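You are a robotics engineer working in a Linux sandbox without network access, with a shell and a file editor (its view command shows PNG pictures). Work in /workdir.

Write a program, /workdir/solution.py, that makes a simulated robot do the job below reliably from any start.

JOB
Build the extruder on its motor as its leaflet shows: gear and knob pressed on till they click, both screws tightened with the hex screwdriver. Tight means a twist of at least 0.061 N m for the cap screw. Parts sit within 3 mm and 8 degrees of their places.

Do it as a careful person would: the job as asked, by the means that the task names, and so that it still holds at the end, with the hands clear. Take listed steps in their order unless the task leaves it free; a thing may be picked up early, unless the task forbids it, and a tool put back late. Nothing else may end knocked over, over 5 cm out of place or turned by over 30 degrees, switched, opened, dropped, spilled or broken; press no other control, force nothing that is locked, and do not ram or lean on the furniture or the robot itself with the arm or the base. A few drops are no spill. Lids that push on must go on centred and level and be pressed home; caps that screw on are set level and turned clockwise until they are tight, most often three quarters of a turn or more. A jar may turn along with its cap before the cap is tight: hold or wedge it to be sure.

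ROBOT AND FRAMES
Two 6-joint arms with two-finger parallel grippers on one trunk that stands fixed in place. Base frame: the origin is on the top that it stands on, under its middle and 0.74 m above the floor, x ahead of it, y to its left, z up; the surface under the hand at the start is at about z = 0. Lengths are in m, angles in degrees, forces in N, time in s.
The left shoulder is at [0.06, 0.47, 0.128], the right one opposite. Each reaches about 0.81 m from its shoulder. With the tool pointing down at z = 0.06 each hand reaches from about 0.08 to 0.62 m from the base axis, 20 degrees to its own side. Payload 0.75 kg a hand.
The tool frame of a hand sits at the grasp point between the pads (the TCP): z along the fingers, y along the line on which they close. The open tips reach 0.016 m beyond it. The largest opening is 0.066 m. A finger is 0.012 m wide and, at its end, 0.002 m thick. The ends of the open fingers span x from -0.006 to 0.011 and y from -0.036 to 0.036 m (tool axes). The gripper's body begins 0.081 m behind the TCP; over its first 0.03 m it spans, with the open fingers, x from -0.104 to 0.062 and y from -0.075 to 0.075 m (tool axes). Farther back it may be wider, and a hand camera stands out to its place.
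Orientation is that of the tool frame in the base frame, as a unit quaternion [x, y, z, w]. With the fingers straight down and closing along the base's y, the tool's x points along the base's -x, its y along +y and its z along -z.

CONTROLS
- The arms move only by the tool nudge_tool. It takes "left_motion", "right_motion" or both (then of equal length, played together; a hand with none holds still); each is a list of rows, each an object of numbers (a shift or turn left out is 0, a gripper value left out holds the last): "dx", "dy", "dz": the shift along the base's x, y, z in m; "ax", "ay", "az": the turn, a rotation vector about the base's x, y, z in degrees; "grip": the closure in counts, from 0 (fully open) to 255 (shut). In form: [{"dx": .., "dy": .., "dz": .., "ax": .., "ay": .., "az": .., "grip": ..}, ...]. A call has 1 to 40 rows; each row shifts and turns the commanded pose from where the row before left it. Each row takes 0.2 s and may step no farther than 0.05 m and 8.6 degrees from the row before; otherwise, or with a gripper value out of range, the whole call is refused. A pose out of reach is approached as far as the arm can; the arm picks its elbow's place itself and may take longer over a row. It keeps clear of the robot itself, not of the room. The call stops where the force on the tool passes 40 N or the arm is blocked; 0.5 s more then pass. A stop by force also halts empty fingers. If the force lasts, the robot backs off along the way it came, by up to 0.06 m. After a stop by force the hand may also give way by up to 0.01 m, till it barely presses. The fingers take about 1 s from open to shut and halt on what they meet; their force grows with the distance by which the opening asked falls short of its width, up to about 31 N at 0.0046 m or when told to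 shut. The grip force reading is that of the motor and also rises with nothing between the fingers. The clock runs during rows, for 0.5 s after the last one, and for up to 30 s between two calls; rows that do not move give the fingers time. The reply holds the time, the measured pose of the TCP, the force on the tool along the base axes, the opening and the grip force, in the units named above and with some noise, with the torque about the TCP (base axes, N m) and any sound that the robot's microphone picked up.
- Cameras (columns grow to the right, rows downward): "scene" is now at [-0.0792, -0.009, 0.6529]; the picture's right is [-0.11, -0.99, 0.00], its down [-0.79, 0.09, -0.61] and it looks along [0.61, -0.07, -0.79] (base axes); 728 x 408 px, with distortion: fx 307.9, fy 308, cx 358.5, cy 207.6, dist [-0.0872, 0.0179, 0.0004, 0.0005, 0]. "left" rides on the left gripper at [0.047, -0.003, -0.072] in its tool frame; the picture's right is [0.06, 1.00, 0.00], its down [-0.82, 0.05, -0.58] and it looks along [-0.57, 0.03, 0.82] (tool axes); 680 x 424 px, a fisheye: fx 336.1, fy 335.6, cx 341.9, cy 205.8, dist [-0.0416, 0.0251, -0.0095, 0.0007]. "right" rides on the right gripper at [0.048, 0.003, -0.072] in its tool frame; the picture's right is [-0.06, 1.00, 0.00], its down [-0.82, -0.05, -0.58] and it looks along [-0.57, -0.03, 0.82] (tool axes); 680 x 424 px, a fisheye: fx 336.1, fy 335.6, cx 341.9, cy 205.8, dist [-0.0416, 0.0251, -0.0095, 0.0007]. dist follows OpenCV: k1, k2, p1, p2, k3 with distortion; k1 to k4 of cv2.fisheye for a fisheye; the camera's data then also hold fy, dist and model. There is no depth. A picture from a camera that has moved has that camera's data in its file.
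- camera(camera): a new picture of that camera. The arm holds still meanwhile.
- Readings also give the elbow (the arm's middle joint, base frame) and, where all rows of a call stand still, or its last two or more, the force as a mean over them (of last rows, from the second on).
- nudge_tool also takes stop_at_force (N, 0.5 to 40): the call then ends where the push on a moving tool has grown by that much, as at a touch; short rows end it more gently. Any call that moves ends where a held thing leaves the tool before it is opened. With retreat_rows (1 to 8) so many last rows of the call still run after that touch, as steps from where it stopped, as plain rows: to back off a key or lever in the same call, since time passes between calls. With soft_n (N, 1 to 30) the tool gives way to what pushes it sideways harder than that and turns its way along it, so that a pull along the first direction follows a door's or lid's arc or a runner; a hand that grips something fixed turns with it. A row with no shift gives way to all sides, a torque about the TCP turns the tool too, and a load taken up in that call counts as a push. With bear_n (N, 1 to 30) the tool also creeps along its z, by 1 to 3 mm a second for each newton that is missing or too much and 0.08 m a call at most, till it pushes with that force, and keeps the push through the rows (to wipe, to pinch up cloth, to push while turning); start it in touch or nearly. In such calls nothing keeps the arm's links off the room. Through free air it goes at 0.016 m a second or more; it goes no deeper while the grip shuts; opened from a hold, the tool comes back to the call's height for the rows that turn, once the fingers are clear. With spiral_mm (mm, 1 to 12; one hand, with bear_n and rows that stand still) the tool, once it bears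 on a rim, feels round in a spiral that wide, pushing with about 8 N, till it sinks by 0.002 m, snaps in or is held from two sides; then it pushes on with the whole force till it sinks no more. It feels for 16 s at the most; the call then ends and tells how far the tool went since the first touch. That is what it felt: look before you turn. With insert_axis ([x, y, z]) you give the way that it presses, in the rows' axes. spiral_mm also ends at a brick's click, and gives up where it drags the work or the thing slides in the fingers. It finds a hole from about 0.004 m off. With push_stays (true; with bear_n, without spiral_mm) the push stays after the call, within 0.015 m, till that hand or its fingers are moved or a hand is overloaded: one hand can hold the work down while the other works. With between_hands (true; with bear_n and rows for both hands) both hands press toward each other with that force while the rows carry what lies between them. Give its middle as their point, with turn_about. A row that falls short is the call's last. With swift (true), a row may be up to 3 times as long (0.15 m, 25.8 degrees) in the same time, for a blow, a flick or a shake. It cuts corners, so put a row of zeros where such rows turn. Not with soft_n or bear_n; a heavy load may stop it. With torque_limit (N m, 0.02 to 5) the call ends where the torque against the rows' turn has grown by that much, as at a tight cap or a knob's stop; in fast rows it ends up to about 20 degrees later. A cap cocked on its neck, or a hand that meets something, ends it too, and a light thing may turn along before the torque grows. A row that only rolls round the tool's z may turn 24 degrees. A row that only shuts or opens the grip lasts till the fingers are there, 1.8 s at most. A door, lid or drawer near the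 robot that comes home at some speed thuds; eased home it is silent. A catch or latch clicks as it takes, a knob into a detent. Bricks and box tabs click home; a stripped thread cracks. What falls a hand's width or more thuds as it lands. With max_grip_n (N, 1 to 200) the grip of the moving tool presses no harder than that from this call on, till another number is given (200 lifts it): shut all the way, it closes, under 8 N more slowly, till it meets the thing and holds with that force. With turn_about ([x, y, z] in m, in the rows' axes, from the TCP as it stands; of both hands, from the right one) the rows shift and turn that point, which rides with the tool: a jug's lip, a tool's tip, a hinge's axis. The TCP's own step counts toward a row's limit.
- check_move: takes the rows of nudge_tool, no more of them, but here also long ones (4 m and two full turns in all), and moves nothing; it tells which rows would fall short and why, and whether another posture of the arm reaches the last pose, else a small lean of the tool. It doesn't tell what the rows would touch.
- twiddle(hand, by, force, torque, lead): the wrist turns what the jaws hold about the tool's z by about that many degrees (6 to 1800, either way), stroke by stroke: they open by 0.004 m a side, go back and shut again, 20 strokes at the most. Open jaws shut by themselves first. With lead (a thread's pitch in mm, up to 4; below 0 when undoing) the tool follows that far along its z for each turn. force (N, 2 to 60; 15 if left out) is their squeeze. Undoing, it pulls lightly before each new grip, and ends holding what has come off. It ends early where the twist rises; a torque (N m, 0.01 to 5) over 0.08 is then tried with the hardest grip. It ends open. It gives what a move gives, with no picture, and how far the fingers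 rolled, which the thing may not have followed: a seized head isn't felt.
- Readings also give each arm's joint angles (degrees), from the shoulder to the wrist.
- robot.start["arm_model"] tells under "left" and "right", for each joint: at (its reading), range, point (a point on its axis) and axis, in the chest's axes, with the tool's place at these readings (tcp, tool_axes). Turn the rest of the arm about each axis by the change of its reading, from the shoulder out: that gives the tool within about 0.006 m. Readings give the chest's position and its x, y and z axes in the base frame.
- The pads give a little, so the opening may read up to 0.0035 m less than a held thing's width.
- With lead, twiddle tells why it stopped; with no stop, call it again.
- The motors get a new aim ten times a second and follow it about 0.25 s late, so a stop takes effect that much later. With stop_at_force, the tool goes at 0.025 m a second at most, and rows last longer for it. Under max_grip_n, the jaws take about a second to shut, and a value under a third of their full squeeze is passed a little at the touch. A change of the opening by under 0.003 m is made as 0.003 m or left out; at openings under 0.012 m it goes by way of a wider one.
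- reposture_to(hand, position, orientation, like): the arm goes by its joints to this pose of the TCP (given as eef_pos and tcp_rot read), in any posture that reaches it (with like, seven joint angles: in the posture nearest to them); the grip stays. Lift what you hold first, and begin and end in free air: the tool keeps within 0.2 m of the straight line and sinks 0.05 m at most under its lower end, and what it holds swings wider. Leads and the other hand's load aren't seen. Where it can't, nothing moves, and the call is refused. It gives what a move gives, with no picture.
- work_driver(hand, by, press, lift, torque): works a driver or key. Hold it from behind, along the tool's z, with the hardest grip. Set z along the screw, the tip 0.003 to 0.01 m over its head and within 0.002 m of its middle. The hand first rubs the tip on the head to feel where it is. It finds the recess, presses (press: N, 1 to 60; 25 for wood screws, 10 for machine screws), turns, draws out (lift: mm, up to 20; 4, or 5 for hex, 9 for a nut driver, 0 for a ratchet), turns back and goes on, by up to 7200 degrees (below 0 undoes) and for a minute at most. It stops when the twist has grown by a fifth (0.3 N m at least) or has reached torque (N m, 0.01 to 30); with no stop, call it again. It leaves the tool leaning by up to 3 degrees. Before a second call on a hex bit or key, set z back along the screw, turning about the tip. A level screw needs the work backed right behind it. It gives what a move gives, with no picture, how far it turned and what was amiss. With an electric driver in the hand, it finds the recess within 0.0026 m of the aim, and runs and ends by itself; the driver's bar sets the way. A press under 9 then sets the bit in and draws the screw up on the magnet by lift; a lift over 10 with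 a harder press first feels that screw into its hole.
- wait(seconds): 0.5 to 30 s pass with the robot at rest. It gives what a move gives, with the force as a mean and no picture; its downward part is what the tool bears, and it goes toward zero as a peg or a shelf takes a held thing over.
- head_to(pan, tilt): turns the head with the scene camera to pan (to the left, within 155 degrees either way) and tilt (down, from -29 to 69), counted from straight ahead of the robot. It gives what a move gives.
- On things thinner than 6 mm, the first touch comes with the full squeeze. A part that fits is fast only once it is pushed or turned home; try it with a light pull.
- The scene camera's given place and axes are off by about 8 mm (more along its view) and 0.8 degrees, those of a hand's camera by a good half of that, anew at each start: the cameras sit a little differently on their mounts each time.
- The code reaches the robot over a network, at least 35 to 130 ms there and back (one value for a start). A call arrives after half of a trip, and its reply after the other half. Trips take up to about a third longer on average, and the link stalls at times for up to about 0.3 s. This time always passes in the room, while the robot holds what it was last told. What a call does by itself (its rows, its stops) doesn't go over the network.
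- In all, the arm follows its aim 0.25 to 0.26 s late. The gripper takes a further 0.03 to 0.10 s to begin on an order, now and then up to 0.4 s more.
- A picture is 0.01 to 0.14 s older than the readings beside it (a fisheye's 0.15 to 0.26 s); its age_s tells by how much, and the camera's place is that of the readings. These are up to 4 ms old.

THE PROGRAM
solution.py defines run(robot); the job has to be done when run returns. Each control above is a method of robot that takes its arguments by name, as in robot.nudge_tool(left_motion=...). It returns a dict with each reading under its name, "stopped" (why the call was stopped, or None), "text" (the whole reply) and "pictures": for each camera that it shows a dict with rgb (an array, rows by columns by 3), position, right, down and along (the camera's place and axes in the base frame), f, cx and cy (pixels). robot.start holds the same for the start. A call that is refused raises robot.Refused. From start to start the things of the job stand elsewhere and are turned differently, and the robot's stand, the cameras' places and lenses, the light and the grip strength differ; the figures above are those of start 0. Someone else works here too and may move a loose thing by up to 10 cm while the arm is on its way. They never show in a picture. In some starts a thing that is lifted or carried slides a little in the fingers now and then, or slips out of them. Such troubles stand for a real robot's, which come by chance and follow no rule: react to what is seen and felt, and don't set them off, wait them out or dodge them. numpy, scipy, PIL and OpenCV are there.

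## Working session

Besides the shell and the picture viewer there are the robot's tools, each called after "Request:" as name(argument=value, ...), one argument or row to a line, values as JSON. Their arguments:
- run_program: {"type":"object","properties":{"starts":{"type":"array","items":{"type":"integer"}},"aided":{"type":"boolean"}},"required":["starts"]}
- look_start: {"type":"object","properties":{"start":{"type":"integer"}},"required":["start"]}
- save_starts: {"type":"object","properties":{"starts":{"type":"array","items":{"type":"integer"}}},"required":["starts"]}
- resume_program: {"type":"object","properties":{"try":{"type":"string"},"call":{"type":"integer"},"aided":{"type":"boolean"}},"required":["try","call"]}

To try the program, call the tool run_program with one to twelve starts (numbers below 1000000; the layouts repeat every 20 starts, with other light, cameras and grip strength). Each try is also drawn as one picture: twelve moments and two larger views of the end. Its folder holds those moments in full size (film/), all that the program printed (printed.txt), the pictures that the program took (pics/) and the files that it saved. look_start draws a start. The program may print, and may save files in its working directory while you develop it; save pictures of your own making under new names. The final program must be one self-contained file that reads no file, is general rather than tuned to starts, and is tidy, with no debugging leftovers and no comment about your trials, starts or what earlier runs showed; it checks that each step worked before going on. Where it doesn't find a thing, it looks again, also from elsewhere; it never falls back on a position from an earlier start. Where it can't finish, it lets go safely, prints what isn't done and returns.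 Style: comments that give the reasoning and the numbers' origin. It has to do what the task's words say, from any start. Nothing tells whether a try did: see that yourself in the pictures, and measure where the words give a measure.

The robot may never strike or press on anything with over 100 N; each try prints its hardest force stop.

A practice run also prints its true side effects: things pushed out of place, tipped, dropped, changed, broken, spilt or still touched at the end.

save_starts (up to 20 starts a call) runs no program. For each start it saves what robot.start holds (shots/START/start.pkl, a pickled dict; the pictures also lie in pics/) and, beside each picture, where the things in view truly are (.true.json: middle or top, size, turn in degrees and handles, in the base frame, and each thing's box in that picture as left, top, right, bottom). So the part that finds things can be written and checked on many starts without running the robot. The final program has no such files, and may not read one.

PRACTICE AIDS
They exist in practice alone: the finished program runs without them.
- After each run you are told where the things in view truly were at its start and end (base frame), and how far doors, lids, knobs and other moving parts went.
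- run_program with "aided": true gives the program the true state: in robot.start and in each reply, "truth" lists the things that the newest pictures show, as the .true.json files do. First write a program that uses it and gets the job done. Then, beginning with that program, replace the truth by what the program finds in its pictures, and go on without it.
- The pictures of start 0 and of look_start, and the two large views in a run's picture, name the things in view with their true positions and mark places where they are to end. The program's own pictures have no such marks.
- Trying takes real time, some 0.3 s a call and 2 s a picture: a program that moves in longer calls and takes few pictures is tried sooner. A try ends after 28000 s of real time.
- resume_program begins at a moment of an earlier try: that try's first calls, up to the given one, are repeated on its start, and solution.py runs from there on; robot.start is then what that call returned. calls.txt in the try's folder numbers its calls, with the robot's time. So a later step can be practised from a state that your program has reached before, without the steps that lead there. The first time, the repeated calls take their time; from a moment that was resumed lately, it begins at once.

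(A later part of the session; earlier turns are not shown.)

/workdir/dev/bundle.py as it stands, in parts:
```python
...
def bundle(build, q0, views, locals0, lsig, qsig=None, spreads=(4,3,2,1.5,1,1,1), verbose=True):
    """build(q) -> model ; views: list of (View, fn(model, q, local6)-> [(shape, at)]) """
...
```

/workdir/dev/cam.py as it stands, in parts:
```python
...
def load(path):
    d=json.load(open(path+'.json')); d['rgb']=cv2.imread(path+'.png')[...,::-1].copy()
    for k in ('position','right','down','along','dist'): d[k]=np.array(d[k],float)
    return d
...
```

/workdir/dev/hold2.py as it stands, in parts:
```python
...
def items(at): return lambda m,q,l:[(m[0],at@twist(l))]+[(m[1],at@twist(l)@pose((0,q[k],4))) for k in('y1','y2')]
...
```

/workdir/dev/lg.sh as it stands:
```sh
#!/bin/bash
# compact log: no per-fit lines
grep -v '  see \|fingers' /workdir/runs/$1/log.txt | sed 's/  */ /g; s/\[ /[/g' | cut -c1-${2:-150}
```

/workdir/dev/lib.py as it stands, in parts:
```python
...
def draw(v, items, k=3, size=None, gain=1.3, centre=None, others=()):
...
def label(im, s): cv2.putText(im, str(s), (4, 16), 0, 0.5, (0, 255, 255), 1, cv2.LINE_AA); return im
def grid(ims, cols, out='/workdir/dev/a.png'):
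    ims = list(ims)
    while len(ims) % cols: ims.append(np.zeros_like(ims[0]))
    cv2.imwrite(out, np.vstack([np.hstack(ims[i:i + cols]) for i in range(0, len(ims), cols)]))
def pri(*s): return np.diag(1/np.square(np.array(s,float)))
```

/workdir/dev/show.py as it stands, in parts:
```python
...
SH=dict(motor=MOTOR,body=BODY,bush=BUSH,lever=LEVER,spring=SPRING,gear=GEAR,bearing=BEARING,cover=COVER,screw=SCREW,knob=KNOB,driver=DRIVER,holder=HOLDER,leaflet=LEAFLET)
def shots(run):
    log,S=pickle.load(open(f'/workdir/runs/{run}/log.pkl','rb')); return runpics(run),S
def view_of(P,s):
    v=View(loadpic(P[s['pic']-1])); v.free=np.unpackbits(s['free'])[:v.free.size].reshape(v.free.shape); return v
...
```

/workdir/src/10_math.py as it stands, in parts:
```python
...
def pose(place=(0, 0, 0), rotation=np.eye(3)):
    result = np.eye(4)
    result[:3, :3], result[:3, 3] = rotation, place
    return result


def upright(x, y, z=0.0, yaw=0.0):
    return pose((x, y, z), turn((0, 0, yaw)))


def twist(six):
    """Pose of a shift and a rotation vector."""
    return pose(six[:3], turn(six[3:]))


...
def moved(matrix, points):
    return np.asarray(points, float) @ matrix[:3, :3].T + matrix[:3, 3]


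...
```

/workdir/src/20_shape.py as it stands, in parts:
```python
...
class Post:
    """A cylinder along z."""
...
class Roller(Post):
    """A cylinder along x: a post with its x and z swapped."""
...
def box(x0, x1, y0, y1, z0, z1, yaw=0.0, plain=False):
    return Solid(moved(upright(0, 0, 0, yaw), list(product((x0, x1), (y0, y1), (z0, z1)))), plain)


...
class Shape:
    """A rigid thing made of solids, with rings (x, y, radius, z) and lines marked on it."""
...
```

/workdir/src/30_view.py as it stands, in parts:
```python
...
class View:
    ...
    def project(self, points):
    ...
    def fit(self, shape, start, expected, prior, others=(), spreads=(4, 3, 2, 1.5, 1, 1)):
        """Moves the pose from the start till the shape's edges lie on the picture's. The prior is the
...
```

```bash
cd /workdir && dev/lg.sh 013_start0 130 | sed -n '/PLAN bush/,$p'
```

```text
[69 t114 p17] PLAN bush right 0.27 hold [0. 0. 5. 0. 0. 0.] 90.00 60.00 0.45
[80 t138 p19] take miss [-0.28 0.66 -0.12 -0.21 0.08 0.3 ]
[83 t141 p20] took bush [-0.09 0.59 -0.04 -0.23 0.09 0.31] width 9.90
[86 t143 p21] held [-0.81 -0.08 -0.21 -0.12 -1.66 -0. ] 9.90
[96 t158 p23] grip [0.05 -0.02 -0.15 -0.16 -2.52 -0. ] doubt [0.29 0.21 0.64 0.51 0.49 0.72]
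[97 t161 p23] tap [-0.31 0.02 -3.69 0.05 0.14 -0.07] [-0.6 0.2 2.5]
[98 t163 p23] down [-0.92 -0.56 3.34 0. 0.17 -0.23] [-1.5 -3.2 13.9]
[105 t170 p25] placed bush [-0.1 -0.25 -0.1 0.01 -0.03 0. ]
[105 t170 p25] PLAN lever right 0.43 hold [0. 0. 7.4 0. 0. 90. ] 0.00 0.00 0.12
[114 t184 p27] take miss [-1.07 0.82 -0.51 -0.04 -0.02 -0.23]
[117 t186 p28] took lever [-1.03 0.61 -0.06 -0.05 -0.06 -0.21] width 17.00
[120 t189 p29] held [-0.58 0.02 -0.76 0.37 0.64 0.69] 17.00
[128 t203 p31] grip [-0.34 0.03 -1.12 0.79 1.02 0.8 ] doubt [0.19 0.23 0.39 0.22 0.37 0.15]
[129 t206 p31] tap [0.98 2.32 1.7 0.64 -0.25 -0.16] [-0.1 -1. 9.2]
[130 t208 p31] tap [-0.3 0.39 -3.12 -0.02 -0.08 -0.09] [0.1 1.2 2.4]
[131 t210 p31] down [0.56 -0.13 2.89 -0.03 -0.08 0.29] [-1.1 -2.6 13. ]
[138 t217 p33] placed lever [0.79 0.59 0.39 0.1 -0.07 -1.25]
[138 t217 p33] PLAN spring right 3.05 hold [0. 0. -2. 0. 0. 0.] 180.00 0.00 0.11
[148 t236 p35] take miss [-0.34 -0.5 -0.11 -0.1 0.21 0.16]
[151 t238 p36] took spring [-1.24 -0.72 0.62 0.05 0.14 0.3 ] width 9.90
[154 t241 p37] held [-0.07 -0.03 0.19 -0.01 -0.44 -0.05] 9.50
[162 t255 p39] grip [-0.18 -0.03 0.65 -0.01 -0.22 -0.02] doubt [0.24 0.17 0.61 0.72 0.49 0.48]
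[163 t258 p39] tap [0.52 -0.75 -1.13 0.17 0.05 -0.03] [1.3 2.6 8.9]
[164 t260 p39] tap [0.59 -0.31 -4.14 0.15 -0.16 -0.52] [1.6 0.5 2.5]
[165 t261 p39] down [0.5 -1.42 2.51 -0.07 -0.06 -0.3 ] [0. 0.6 1.9]
[172 t268 p41] placed spring [-0.95 -0.96 -0.29 -0. -0.12 -0.89]
[172 t268 p41] PLAN gear right 1.75 hold [-0.56 0. 8.36 0. 12. 0. ] 135.00 30.00 0.64
[183 t287 p43] take miss [-0.86 -1.32 -0.17 -0.1 0.11 0.14]
[186 t289 p44] took gear [-0.81 -1.16 -0.01 -0.09 0.1 0.15] width 16.70
[189 t292 p45] held [-1.43 -0.15 -0.25 -0. -1.69 -0.01] 16.70
[198 t305 p47] grip [-1.6 -0.13 -0.03 0.13 -1.51 0.03] doubt [0.2 0.2 0.52 0.42 0.39 0.72]
[199 t308 p47] tap [1.03 0.07 -2.37 0.25 -0.26 -0.14] [2.1 1.1 2. ]
[200 t310 p47] down [1.05 -0.01 3.1 0.3 -0.27 -0.25] [3.3 2.8 13.6]
[203 t314 p48] ! nudge_tool None | heard: snap
[203 t314 p48] pressed [1.48 -0.24 0.27 0.92 -1.44 -0.5 ] [0.94 -1.11 19.91] ['stopped', 'text', 'time', 'left_eef_pos', 'left_tcp
[208 t320 p49] placed gear [1. -0.02 0.03 -0. 0.1 -0. ]
[208 t320 p49] PLAN bearing right 2.97 hold [0.48 0. 2.75 0. -12. 0. ] -60.00 120.00 0.46
[221 t341 p51] take miss [-1.02 1.16 0.07 -0.26 0.07 -0.21]
[224 t344 p52] took bearing [-0.94 1.13 0.07 -0.23 0. -0.21] width 20.70
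[227 t346 p53] held [-0.42 -0.03 0.51 0.03 1.03 -0.01] 20.70
[235 t359 p55] grip [-0.45 -0.09 0.59 0. 0.91 -0.02] doubt [0.25 0.12 0.34 0.42 0.43 0.72]
[236 t362 p55] tap [-0.24 -0.25 -3.5 -0.16 -0.1 -0. ] [0.4 0.5 1.8]
[237 t362 p55] down [-0.32 -0.9 5.62 -0.01 0.13 -0.08] [-2.2 -3.9 -0.8]
[244 t369 p57] placed bearing [-0.06 0.08 -0.9 -0.14 -0.07 -0. ]
[244 t369 p57] PLAN cover right 1.16 hold [17.73 9. 6.59 0. -12. 0. ] 0.00 0.00 0.10
[256 t391 p59] take miss [-0.36 0.24 0.7 0.24 -0.17 0.11]
[259 t393 p60] took cover [-0.19 0.39 0.61 0.29 -0.2 0.15] width 28.90
[262 t396 p61] held [0.16 -0.04 -0.09 0.16 0.3 -1.09] 28.90
[275 t415 p64] grip [0.22 0.01 -0.26 0.06 -0.02 -1.2 ] doubt [0.31 0.26 0.38 0.24 0.21 0.18]
[276 t417 p64] tap [0.59 0.31 -4.31 0.18 -0.2 -0.15] [0.1 0.7 1.6]
[277 t419 p64] down [0.78 0.06 0.83 -0.2 -0.33 0. ] [-1.5 -2.9 8.3]
[284 t426 p66] placed cover [0.55 0.58 0.35 -0.02 0.15 -0.55]
[284 t426 p66] PLAN screw right 0.22 hold [0. 0. 28.5 0. 0. 0. ] 45.00 75.00 0.41
[294 t442 p68] take miss [-1.28 -0.12 0.32 0.34 0.19 -0.21]
[297 t444 p69] took screw [-0.86 0.04 0.7 0.17 -0. -0.22] width 7.10
[300 t446 p70] held [-0.49 -0.33 -0.76 0.69 1.01 -0.04] 6.80
[308 t457 p72] grip [-0.52 -0.36 -0.95 0.79 1.24 -0.04] doubt [0.39 0.15 0.64 0.26 0.56 0.72]
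[309 t460 p72] tap [3.89 1.14 -0.73 -0.02 -0.66 -0.06] [2.3 2.5 12.7]
[310 t462 p72] tap [2.89 -0.09 -0.81 -0.13 -0.43 0.03] [0.6 1.1 10.8]
[311 t464 p72] tap [3.49 0.61 -0.97 -0.15 -0.26 -0.22] [2.1 1.3 9.9]
[316 t472 p73] grip [-0.66 -0.34 -1. 0.87 1.24 -0.04] doubt [0.41 0.16 0.67 0.26 0.64 0.74]
[317 t474 p73] tap [3.54 -0.2 -1.23 -0.07 -0.51 0.18] [1.5 1.6 8.7]
[318 t477 p73] tap [0.64 0.6 -5.55 -0.06 0.06 0.17] [0.4 0.4 2.3]
[319 t479 p73] down [-0.73 -2.54 3.66 -0.02 0.31 -0.29] [0.2 -3.4 4.9]
[326 t486 p75] placed screw [0. 0. 0. 0. 0. 0.]
[326 t486 p75] PLAN screw right 2.05 hold [-1.83 0. 28.89 0. 24. 0. ] 90.00 120.00 0.46
[336 t500 p77] take miss [-0.87 -0.71 -0.5 -0.07 0.19 0.02]
[339 t503 p78] took screw [-1.05 -0.35 -0.24 0.04 0.22 -0.05] width 7.10
[342 t506 p79] held [0. 0. 0. 0. 0. 0.] 7.10
```

```bash
cd /workdir/dev && python3 show.py 013_start0 23:bush:3 24::2 32::2 39:spring:3 47:gear:3 55:bearing:3 72:screw:3 74::2 79::2
```

```text
(no output)
```

View /workdir/dev/a.png

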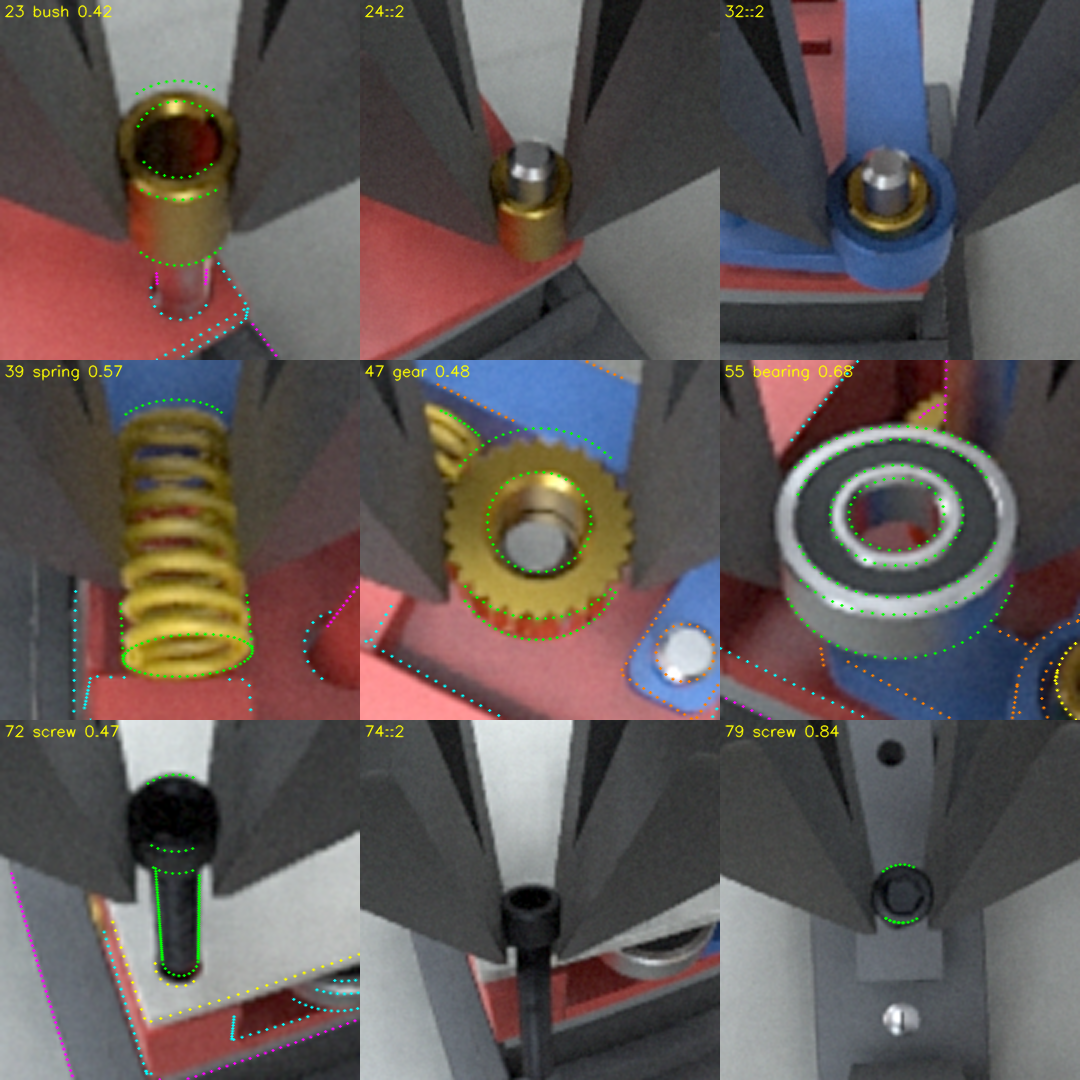

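```bash
cd /workdir/dev && grep -A3 'p23\]\|p25\]\|p31\]\|p33\]' ../runs/013_start0/log.txt | grep see | cut -c1-100 | sed 's/  */ /g'; ./lg.sh 013_start14 120 | grep 'down\|pressed\|tap\|placed\|PLAN' | cut -d']' -f2- | sed -n '1,60p' | cut -c1-75
```

```text
[ 96 t158 p23] see motor 0.81 256 [ 0.07 -0.42 0.2 -0.23 0.02 -0.01]
[ 96 t158 p23] see body 0.77 288 [ 0.03 0.11 0.03 0.08 -0.06 -0.15]
[ 96 t158 p23] see bush 0.42 55 [-0.17 -0.13 0.11 0.3 -0.19 -0. ]
[105 t170 p25] see motor 0.75 246 [-0.2 -0.05 0.44 -0.04 -0. 0. ]
[105 t170 p25] see body 0.72 277 [ 0.04 0.05 0.34 -0.04 -0.1 -0.11]
[105 t170 p25] see bush 0.47 95 [-0.11 -0.27 -0.12 0.01 -0.05 -0.01]
[109 t177 p26] see lever 0.60 366 [-1.57 -0.54 -0.02 -0.02 0.04 -0.2 ]
[113 t181 p27] see lever 0.58 320 [ 0.03 -0.18 0.02 0.03 0.06 -0.12]
[128 t203 p31] see motor 0.84 271 [-0.34 -0.21 0.22 -0.21 0.08 0.02]
[128 t203 p31] see body 0.74 152 [ 0.03 0.06 -0.05 -0.03 -0.06 -0.05]
[128 t203 p31] see bush 0.00 0 [ 0. -0. -0. -0. -0. 0.]
[128 t203 p31] see lever 0.59 274 [-0.02 -0.11 0.1 -0.05 -0.2 -0.12]
[138 t217 p33] see motor 0.79 442 [ 0.24 -0.33 0.24 -0.09 0.01 0.01]
[138 t217 p33] see body 0.77 266 [-0.19 0.11 0.07 -0. -0.12 0.06]
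[138 t217 p33] see bush 0.73 60 [ 0.41 0.05 -0.08 -0.01 0.13 0.02]
[138 t217 p33] see lever 0.58 309 [ 0.87 0.6 0.61 0.14 -0.1 -1.25]
[142 t227 p34] see spring 0.40 139 [-2.07 -1.96 -0.05 -0.03 -0. -0.34]
[147 t233 p35] see spring 0.38 140 [ 0.17 -1.42 0.28 0.09 -0.01 -0.42]
 PLAN body right 0.53 hold [-23.3 0. 6. 0. 0. 180. ] 0.00 0.00 0.08
 tap [-0.15 -0.84 -3.15 0.14 -0.25 -0.02] [2. 0.7 2.7]
 down [0.21 -0.37 1.2 0.11 -0.29 0.1 ] [-0.7 -1.4 5.9]
 placed body [-0.36 -0.44 0.31 -0.1 -0.16 0.28]
 PLAN bush right 0.24 hold [0. 0. 5. 0. 0. 0.] 180.00 45.00 0.46
 tap [0. -0.08 -3.63 -0.08 -0.19 -0.17] [2.2 1.5 2.7]
 down [-0.05 -0.42 0.47 -0.1 -0.17 -0.09] [1. 2. 9.4]
 placed bush [-0.15 -0.23 -0.07 0.02 -0.02 0. ]
 PLAN lever right 1.13 hold [0. 0.54 7.46 9.42 -9.42 89.64] 0.00 0.00 0.08
 tap [-0.07 -0.96 -4.16 -0.09 0.12 -0.15] [0.2 1.6 2.3]
 down [0.7 -0.44 2.95 0.14 -0.12 -0.22] [0.5 -0.1 8.9]
 placed lever [-0.51 -0.17 0.54 0.1 -0.08 -0.95]
 PLAN spring right 1.97 hold [0. 0. -2. 0. 0. 0.] 0.00 0.00 0.10
 tap [-0.82 0.15 -1.17 0.14 -0.19 0.07] [1.6 1.2 8.2]
 tap [-1.75 0.45 -1.42 0.02 -0.09 0.19] [2.1 1.6 8.6]
 tap [-1.94 0.08 -1.59 0.02 -0.18 -0.05] [0.1 0.9 9.7]
 tap [0.13 0.67 -3.8 -0. 0.02 -0.18] [1.4 2.1 2.3]
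 down [-0.25 -0.93 2.3 0.12 -0.02 0.27] [1.1 1.4 2.2]
 placed spring [-0.17 0.74 -0.11 0. 0.1 0.74]
 PLAN gear right 1.27 hold [0. 0. 8.3 0. 0. 0. ] -135.00 0.00 0.45
 tap [0.78 0.19 -3.22 0.1 -0.04 -0.5 ] [1.8 1.3 2.7]
 down [0.83 -0.11 1.71 0.13 0.14 -0.31] [0.7 -1.4 10.4]
 pressed [2.36 0.12 -7.02 0.72 -0.33 -0.46] [-1.73 -5.56 19.66] ['stopped',
 placed gear [0.28 0.22 -0. -0.05 0.02 -0. ]
 PLAN bearing right 7.09 hold [0.48 0. 2.75 0. -12. 0. ] -120.00 120.00 0.3
 tap [0.49 1.6 -3.63 0.35 -0.11 0.09] [0.8 1.9 2.3]
 down [0.5 -0.18 4.87 0.12 0.01 0.17] [-4.5 -3.7 -1. ]
 placed bearing [-0.27 0.09 -0.74 -0.12 -0.06 -0. ]
 PLAN cover left 3.65 hold [16.9 12.37 6.85 -18.82 -18.82 -88.56] 0.00 0.00
 tap [-0.72 -0.69 0.63 -0.64 0.06 -0.02] [5.7 -11.1 4.4]
 tap [-1.06 -0.83 0.79 -0.39 0.16 0.04] [6.8 -10.7 4.4]
 tap [-0.11 0.3 -1.51 -0.41 0.17 0.14] [4.1 -10.8 0.1]
 tap [0.41 -0.27 -3.27 0.12 -0.13 -0.1 ] [4.6 -8.4 -0.4]
 down [0.91 0.26 2.73 -0.32 -0.12 -0.2 ] [5.1 -10.7 1.9]
 placed cover [0. 0.04 0.36 0.13 0.33 0.08]
 PLAN screw right 0.22 hold [0. 0. 28.5 0. 0. 0. ] 45.00 60.00 0.43
 tap [1.68 -1.3 -1.23 0.01 -0.46 0.32] [1.5 1.2 11.9]
 tap [2.88 0.3 -1.11 0.21 -0.57 0.32] [2.7 1.6 13.3]
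 tap [1.07 -0.5 -4.42 0.07 -0.11 0.32] [1.2 0.2 2.3]
 down [1.35 -0.86 4.05 0.03 -0.11 0.26] [1. 1.2 2.8]
 placed screw [-0.12 -0.18 0. 0.04 -0.01 0. ]
 PLAN screw right 2.05 hold [-1.83 0. 28.89 0. 24. 0. ] 90.00 60.00 0.46
```

```bash
cd /workdir/dev && cat > tr.py <<'E'
import pickle,sys
for run in sys.argv[1:]:
    log,S=pickle.load(open(f'../runs/{run}/log.pkl','rb')); last={}
    for i,(n,kw,r) in enumerate(log):
        if n!='camera': continue
        for t in r.get('truth') or []:
            if t['centre'][2]>0.06 and t['name'] not in('extruder leaflet','hex screwdriver','fume filter leaflet','planetary gearbox leaflet') and t['foot_top_z'][1]<0.125:
                k=(tuple(t['centre']),t['yaw'],t['tilt'],tuple(t['foot_top_z']))
                last.setdefault(t['name'],[])
                if not last[t['name']] or last[t['name']][-1][1]!=k: last[t['name']].append((i+1,k))
    for n,v in last.items(): print(run,n,' '.join(f"@{i}:{[round(1000*c) for c in k[0]]}y{k[1]:.0f}t{k[2]}z{[round(1000*c) for c in k[3]]}".replace(' ','') for i,k in v[-5:]))
E
python3 tr.py 013_start0 013_start14; grep '!' ../runs/013_start14/log.txt | cut -c1-200
```

```text
013_start0 extruder body @138:[290,-79,71]y-92t0z[60,82] @167:[290,-80,71]y-90t0z[60,82] @172:[289,-80,71]y-90t0z[60,82] @208:[289,-79,71]y-90t0z[60,82] @316:[290,-79,71]y-90t0z[60,82]
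013_start0 pivot bush @208:[313,-103,74]y-89t0z[66,82] @239:[314,-103,74]y-89t0z[66,82] @316:[314,-104,74]y-89t0z[66,82] @321:[314,-104,74]y-89t0z[66,81] @326:[314,-104,74]y-89t0z[66,82]
013_start0 tension lever @138:[305,-74,73]y-91t0z[66,80] @167:[304,-74,73]y-90t0z[66,80] @172:[303,-75,73]y-90t0z[66,80] @239:[304,-75,73]y-89t0z[66,80] @321:[304,-75,73]y-90t0z[66,80]
013_start0 pressure spring @157:[293,-58,106]y91t5z[100,112] @162:[294,-58,86]y90t6z[80,92] @167:[295,-59,75]y90t7z[68,81] @172:[294,-60,71]y91t5z[66,77] @208:[294,-58,71]y89t0z[66,77]
013_start0 drive gear @192:[289,-79,115]y165t2z[107,122] @198:[288,-81,106]y165t2z[98,113] @202:[290,-80,75]y165t0z[67,82] @208:[290,-80,74]y165t0z[67,81]
013_start0 idler bearing @239:[292,-101,82]y89t1z[78,86] @244:[291,-101,76]y86t0z[72,79] @284:[291,-101,76]y85t0z[72,79] @321:[291,-101,75]y85t0z[72,79] @326:[291,-101,76]y85t0z[72,79]
013_start0 extruder cover @279:[291,-79,89]y-90t0z[82,96] @284:[291,-79,89]y-91t1z[82,96] @316:[290,-80,89]y-90t1z[82,96] @321:[291,-79,89]y-94t1z[81,96] @326:[291,-79,89]y-93t1z[82,96]
013_start0 cap screw @321:[267,-111,82]y111t26z[63,100]
013_start14 extruder body @129:[289,-131,71]y-90t0z[60,82] @170:[289,-131,71]y-87t0z[60,82] @207:[290,-130,71]y-89t0z[60,82] @246:[289,-130,71]y-90t0z[60,82] @327:[290,-129,71]y-90t0z[60,82]
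013_start14 pivot bush @170:[314,-153,74]y138t0z[66,82] @207:[313,-153,74]y137t0z[66,82] @241:[313,-153,74]y136t0z[66,82] @246:[313,-154,74]y137t0z[66,82] @327:[314,-153,74]y136t0z[66,82]
013_start14 tension lever @170:[302,-124,73]y-88t0z[66,80] @207:[302,-125,73]y-88t0z[66,80] @241:[303,-124,73]y-89t0z[66,80] @246:[303,-125,73]y-90t0z[66,80] @327:[303,-124,73]y-90t0z[66,80]
013_start14 pressure spring @175:[293,-110,71]y-90t3z[66,77] @207:[294,-109,71]y-90t1z[66,77] @241:[294,-110,71]y-89t1z[66,77] @246:[294,-110,71]y-90t0z[66,77] @327:[295,-109,72]y-91t0z[66,77]
013_start14 drive gear @197:[289,-131,108]y46t1z[101,116] @201:[290,-130,75]y45t2z[67,82] @207:[290,-130,74]y45t0z[67,81]
013_start14 idler bearing @229:[284,-155,108]y150t1z[104,112] @237:[290,-151,88]y149t1z[84,91] @241:[290,-150,81]y149t1z[77,85] @246:[289,-151,76]y148t0z[72,79] @327:[290,-150,76]y148t0z[72,79]
013_start14 extruder cover @284:[290,-131,107]y-90t1z[99,114] @288:[290,-130,91]y-90t1z[83,98] @293:[290,-130,89]y-90t1z[82,96] @327:[291,-129,89]y-91t1z[82,96] @332:[291,-130,89]y-91t1z[81,96]
013_start14 cap screw @327:[267,-153,82]y104t3z[64,100] @332:[266,-154,77]y105t0z[60,95]
[202 t302 p49]   ! nudge_tool None | heard: snap
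```

```bash
cd /workdir/dev && cat > raws.py <<'E'
from show import *
ims=[]
for a in sys.argv[1:]:
    run,n,name,k,*o=a.split(':'); P,S=shots(run); k=int(k); s=[s for s in S if s['pic']==int(n) and s['name']==name][-1]; v=view_of(P,s)
    at=s['fit']
    if o: at=v.fit(SH[name],at,at,pri(1,1,1,.5,.5,.5),[(SH[m],t) for m,t in s['all'].items() if m!=name]).at
    ims.append(label(draw(v,[(SH[name],at)] if o else [],k=k,size=300//k,centre=v.project(moved(at,SH[name].middle))),a[4:]))
grid(ims,4)
E
python3 raws.py 013_start0:19:bush:5 013_start0:25:bush:4 013_start14:21:bush:3 013_start0:35:spring:4 013_start0:43:gear:4 013_start0:49:gear:4 013_start0:51:bearing:4 013_start0:41:spring:3 013_start0:68:screw:4 013_start0:70:screw:3 013_start0:27:lever:2 013_start0:59:cover:1
```

```text
(no output)
```

View /workdir/dev/a.png

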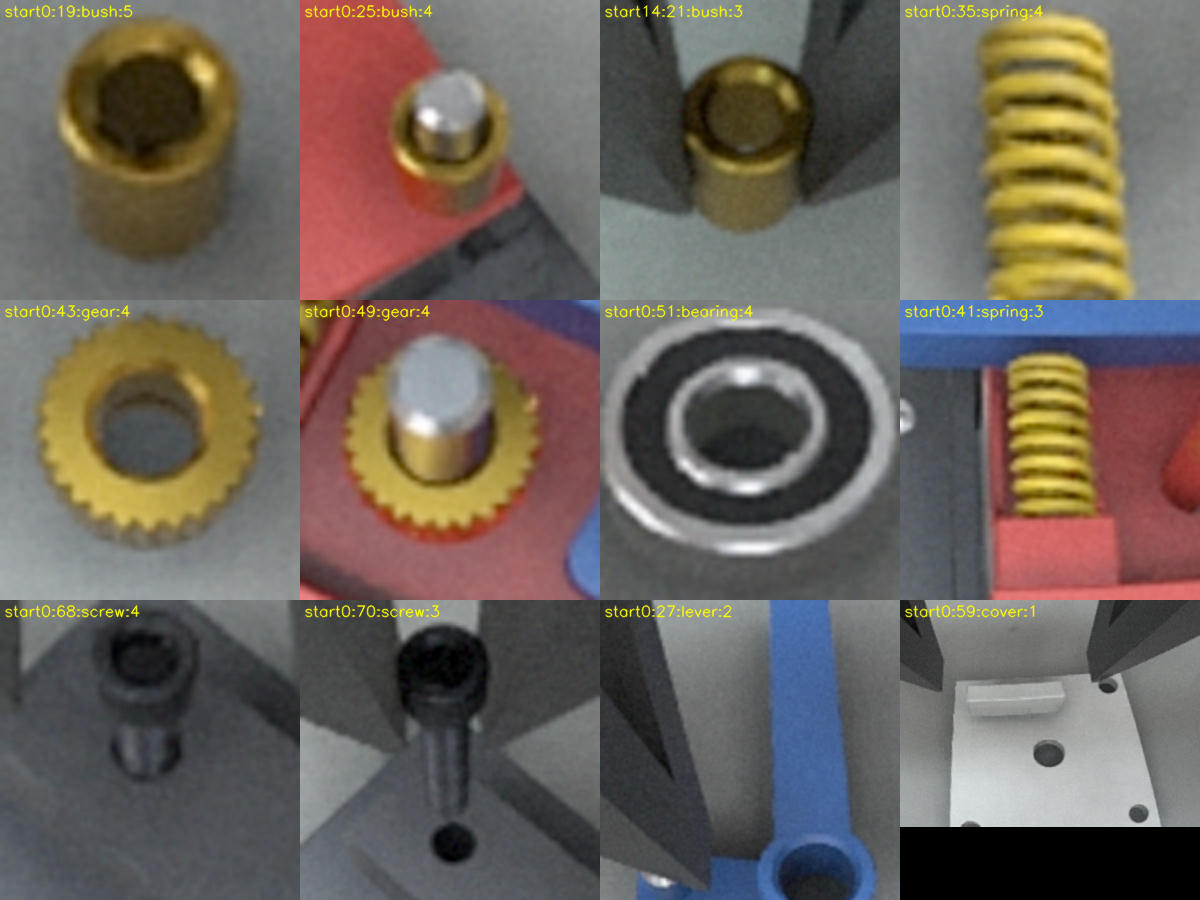

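```bash
cd /workdir/dev && cat > refit.py <<'E'
from show import *
from bundle import bundle
h=23.52
def motor(q): return Shape([box(-q['bx'],q['bx'],-q['by'],q['by'],0,q['zb']),box(-34.5,34.5,-34.5,34.5,3,29,plain=True),box(-27.7,27.7,-27.7,27.7,28,q['zu'],plain=True),box(-q['t'],q['t'],-q['t'],q['t'],q['zu'],60.2),
      Post(0,0,q['rS'],60.2,q['zS']),Post(h,-h,q['rP'],60.2,q['zP'])],
      rings=[(-h,s*h,2.16,60.2) for s in (1,-1)]+[(i*q['sx'],j*q['sy'],q['rs'],q['zs']) for i in (1,-1) for j in (1,-1)])
def body(q): return Shape([box(-29.4,29.4,-29.4,29.4,0,q['f']),box(-29.4,q['w'],-29.4,29.4,q['f'],21.7),box(q['w'],q['sx'],q['s0'],q['s1'],q['f'],q['sz']),box(-3.9,13.0,14.3,15.7,q['f'],8.6,plain=True),box(-3.9,13.0,28.0,29.4,q['f'],8.6,plain=True)],
      rings=[(-h,h,q['r1'],21.7),(-h,-h,q['r1'],21.7),(h,-h,q['r2'],q['f']),(0,0,q['r3'],q['f'])])
def lever(q): return Shape([box(-q['w'],q['w'],6.0,q['L'],0,q['h']),box(q['a0'],-6,q['b0'],q['b1'],0,q['ha'],q['ang']),Post(0,0,q['R'],0,q['hr']),Post(q['px'],q['py'],q['pr'],q['ha'],q['ph'])],rings=[(0,0,q['r'],q['rz'])],spacing=1.0)
def bush(q): return Shape([Post(0,0,q['R'],q['z0'],q['z1'])],rings=[(0,0,q['r'],q['z'])],spacing=.7)
def gear(q): return Shape([Post(0,0,q['R'],q['z0'],14)],rings=[(0,0,q['r'],q['z'])],spacing=.7)
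def bearing(q): return Shape([Post(0,0,q['R'],q['z0'],q['z1'])],rings=[(0,0,q['r1'],q['z']),(0,0,q['r2'],q['z']),(0,0,q['r3'],q['z3'])],spacing=.9)
def spring(q): return Shape([Roller(q['R'],-q['L'],q['L'])],spacing=.7)
def screw(q): return Shape([Post(0,0,q['r'],q['z0'],q['z1']),Post(0,0,q['R'],q['z1'],q['z2'])],spacing=.6)
def cover(q): return Shape([box(-29.4,29.4,-29.4,29.4,0,4.2,plain=True),box(q['x0'],q['x1'],q['y0'],q['y1'],4.2,q['z'])],rings=[(-h,h,q['r1'],4.2),(-h,-h,q['r1'],4.2),(h,-h,q['r2'],4.2),(0,0,q['r3'],4.2)],
      lines=[moved(upright(0,0,4.2,yaw),[(q['e'],-29.4,0),(q['e'],29.4,0)]) for yaw in (0,90,180,270)])
J=dict(motor=(motor,dict(bx=41.93,by=54.92,zb=4.2,t=28.62,zu=53.4,rS=3.87,zS=97.7,rP=2.85,zP=88.2,sx=30.14,sy=45.17,rs=3.8,zs=5.8),-1.0),
 body=(body,dict(f=5.6,w=-17.11,sx=-7.33,s0=13.6,s1=28.55,sz=17.2,r1=2.83,r2=3.52,r3=4.57),0),
 lever=(lever,dict(w=5.85,L=66,h=12.6,a0=-29.16,b0=-6.56,b1=5.05,ha=5.5,ang=-7.63,R=8.81,hr=12.7,px=-23.42,py=3.02,pr=3.6,ph=13.2,r=6.52,rz=12.6),0),
 bush=(bush,dict(R=5.5,z0=0.3,z1=15.2,r=3.3,z=15),0),gear=(gear,dict(R=8.6,z0=0.2,r=4.6,z=14),0),
 bearing=(bearing,dict(R=11.2,z0=0.2,z1=6.8,r1=9.4,r2=6,r3=4.3,z=7,z3=6.6),0),spring=(spring,dict(R=5.4,L=11.4),0),
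 screw=(screw,dict(r=2.1,z0=0.1,z1=30.8,R=3.85,z2=35),0),
 cover=(cover,dict(x0=14.06,x1=19.79,y0=-5.88,y1=23.81,z=14,r1=2.8,r2=3.37,r3=4.73,e=29.4),0))
if __name__=='__main__':
  runs=sys.argv[1].split(',')
  for name in sys.argv[2:]:
    build,q,dz=J[name]; V=[];sig=[]
    for run in runs:
        P,S=shots(run)
        for s in S:
            if s['name']!=name or s['score']<0.35: continue
            table=abs((s['camera']@s['fit'])[2,3])<8
            if name=='motor' and s['pic']>8: continue
            if name!='motor' and not(table or name in s['held']): continue
            V.append((view_of(P,s),(lambda at:lambda m,q,l:[(m,at@twist(l))])(s['fit']@pose((0,0,dz)))))
            sig.append((1,1,.25,.2,.2,1) if table and name!='motor' else (1.5,1.5,1.0,.7,.7,1))
    k=max(1,len(V)//12); V,sig=V[::k],sig[::k]
    print(name,len(V)); q,L=bundle(build,q,V,[np.zeros(6)]*len(V),sig,{k:.7 for k in q},spreads=(2,1.5,1,1,1))
E
(python3 refit.py 013_start0,013_start14 motor bush gear spring screw > r1.txt &  python3 refit.py 013_start0,013_start14 body lever bearing cover > r2.txt; wait); cat r1.txt r2.txt
```

```text
motor 16
bx=42.02(0.04) by=54.95(0.05) zb=4.07(0.07) t=28.68(0.03) zu=53.41(0.05) rS=3.79(0.03) zS=97.91(0.10) rP=2.76(0.03) zP=88.29(0.11) sx=30.16(0.06) sy=45.26(0.07) rs=3.87(0.04) zs=5.69(0.11)
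[(0.22, 0.72), (0.23, 0.81), (0.22, 0.74), (0.22, 0.76), (0.22, 0.73), (0.2, 0.79), (0.24, 0.75), (0.22, 0.76), (0.24, 0.78), (0.24, 0.81), (0.24, 0.78), (0.22, 0.79), (0.3, 0.62), (0.25, 0.75), (0.24, 0.75), (0.24, 0.7)]
bush 12
R=5.43(0.03) z0=0.35(0.44) z1=15.41(0.38) r=3.30(0.70) z=15.00(0.70)
[(0.34, 0.64), (0.29, 0.66), (0.29, 0.67), (0.17, 0.87), (0.31, 0.7), (0.38, 0.6), (0.36, 0.64), (0.38, 0.56), (0.34, 0.52), (0.21, 0.85), (0.25, 0.76), (0.2, 0.6)]
gear 12
R=8.58(0.02) z0=0.76(0.33) r=4.58(0.03) z=14.09(0.14)
[(0.46, 0.45), (0.42, 0.43), (0.47, 0.41), (0.37, 0.49), (0.39, 0.47), (0.38, 0.49), (0.46, 0.48), (0.48, 0.43), (0.46, 0.42), (0.44, 0.44), (0.37, 0.51), (0.37, 0.52)]
spring 11
R=5.33(0.02) L=11.05(0.04)
[(0.34, 0.63), (0.4, 0.46), (0.34, 0.68), (0.31, 0.66), (0.32, 0.74), (0.31, 0.74), (0.36, 0.43), (0.38, 0.46), (0.35, 0.55), (0.38, 0.55), (0.33, 0.53)]
screw 21
r=2.23(0.02) z0=0.61(0.45) z1=30.24(0.27) R=3.95(0.02) z2=35.03(0.23)
[(0.45, 0.4), (0.3, 0.46), (0.41, 0.35), (0.22, 0.67), (0.3, 0.72), (0.32, 0.61), (0.18, 0.45), (0.27, 0.58), (0.31, 0.72), (0.3, 0.69), (0.28, 0.79), (0.31, 0.48), (0.36, 0.45), (0.41, 0.4), (0.36, 0.7), (0.29, 0.51), (0.28, 0.57), (0.3, 0.69), (0.37, 0.51), (0.34, 0.51), (0.27, 0.8)]
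body 14
f=5.58(0.11) w=-17.13(0.02) sx=-7.42(0.04) s0=13.73(0.05) s1=28.52(0.07) sz=17.35(0.18) r1=2.90(0.02) r2=3.56(0.04) r3=4.69(0.02)
[(0.21, 0.78), (0.23, 0.76), (0.21, 0.76), (0.24, 0.73), (0.23, 0.77), (0.25, 0.77), (0.25, 0.75), (0.25, 0.74), (0.25, 0.72), (0.26, 0.69), (0.28, 0.63), (0.27, 0.69), (0.27, 0.68), (0.26, 0.68)]
lever 12
w=5.91(0.03) L=66.01(0.43) h=12.48(0.34) a0=-29.03(0.09) b0=-6.39(0.08) b1=5.64(0.11) ha=5.51(0.10) ang=-6.03(0.20) R=8.76(0.03) hr=12.85(0.12) px=-23.13(0.13) py=2.50(0.27) pr=3.58(0.07) ph=12.98(0.52) r=6.52(0.70) rz=12.60(0.70)
[(0.29, 0.68), (0.29, 0.63), (0.33, 0.59), (0.28, 0.66), (0.27, 0.67), (0.24, 0.66), (0.28, 0.62), (0.28, 0.59), (0.32, 0.56), (0.27, 0.61), (0.26, 0.64), (0.28, 0.63)]
bearing 12
R=11.16(0.05) z0=0.46(0.33) z1=6.82(0.30) r1=9.20(0.04) r2=5.87(0.03) r3=4.29(0.70) z=7.17(0.30) z3=6.59(0.70)
[(0.29, 0.69), (0.31, 0.67), (0.29, 0.69), (0.26, 0.7), (0.26, 0.82), (0.24, 0.83), (0.31, 0.67), (0.31, 0.67), (0.33, 0.66), (0.27, 0.66), (0.25, 0.77), (0.24, 0.82)]
cover 14
x0=13.92(0.05) x1=20.00(0.06) y0=-5.67(0.09) y1=23.81(0.08) z=13.89(0.07) r1=2.94(0.02) r2=3.42(0.03) r3=4.79(0.02) e=29.41(0.02)
[(0.21, 0.81), (0.21, 0.79), (0.25, 0.81), (0.23, 0.73), (0.24, 0.71), (0.25, 0.71), (0.23, 0.74), (0.2, 0.82), (0.19, 0.76), (0.22, 0.78), (0.22, 0.8), (0.2, 0.76), (0.2, 0.79), (0.2, 0.79)]
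```

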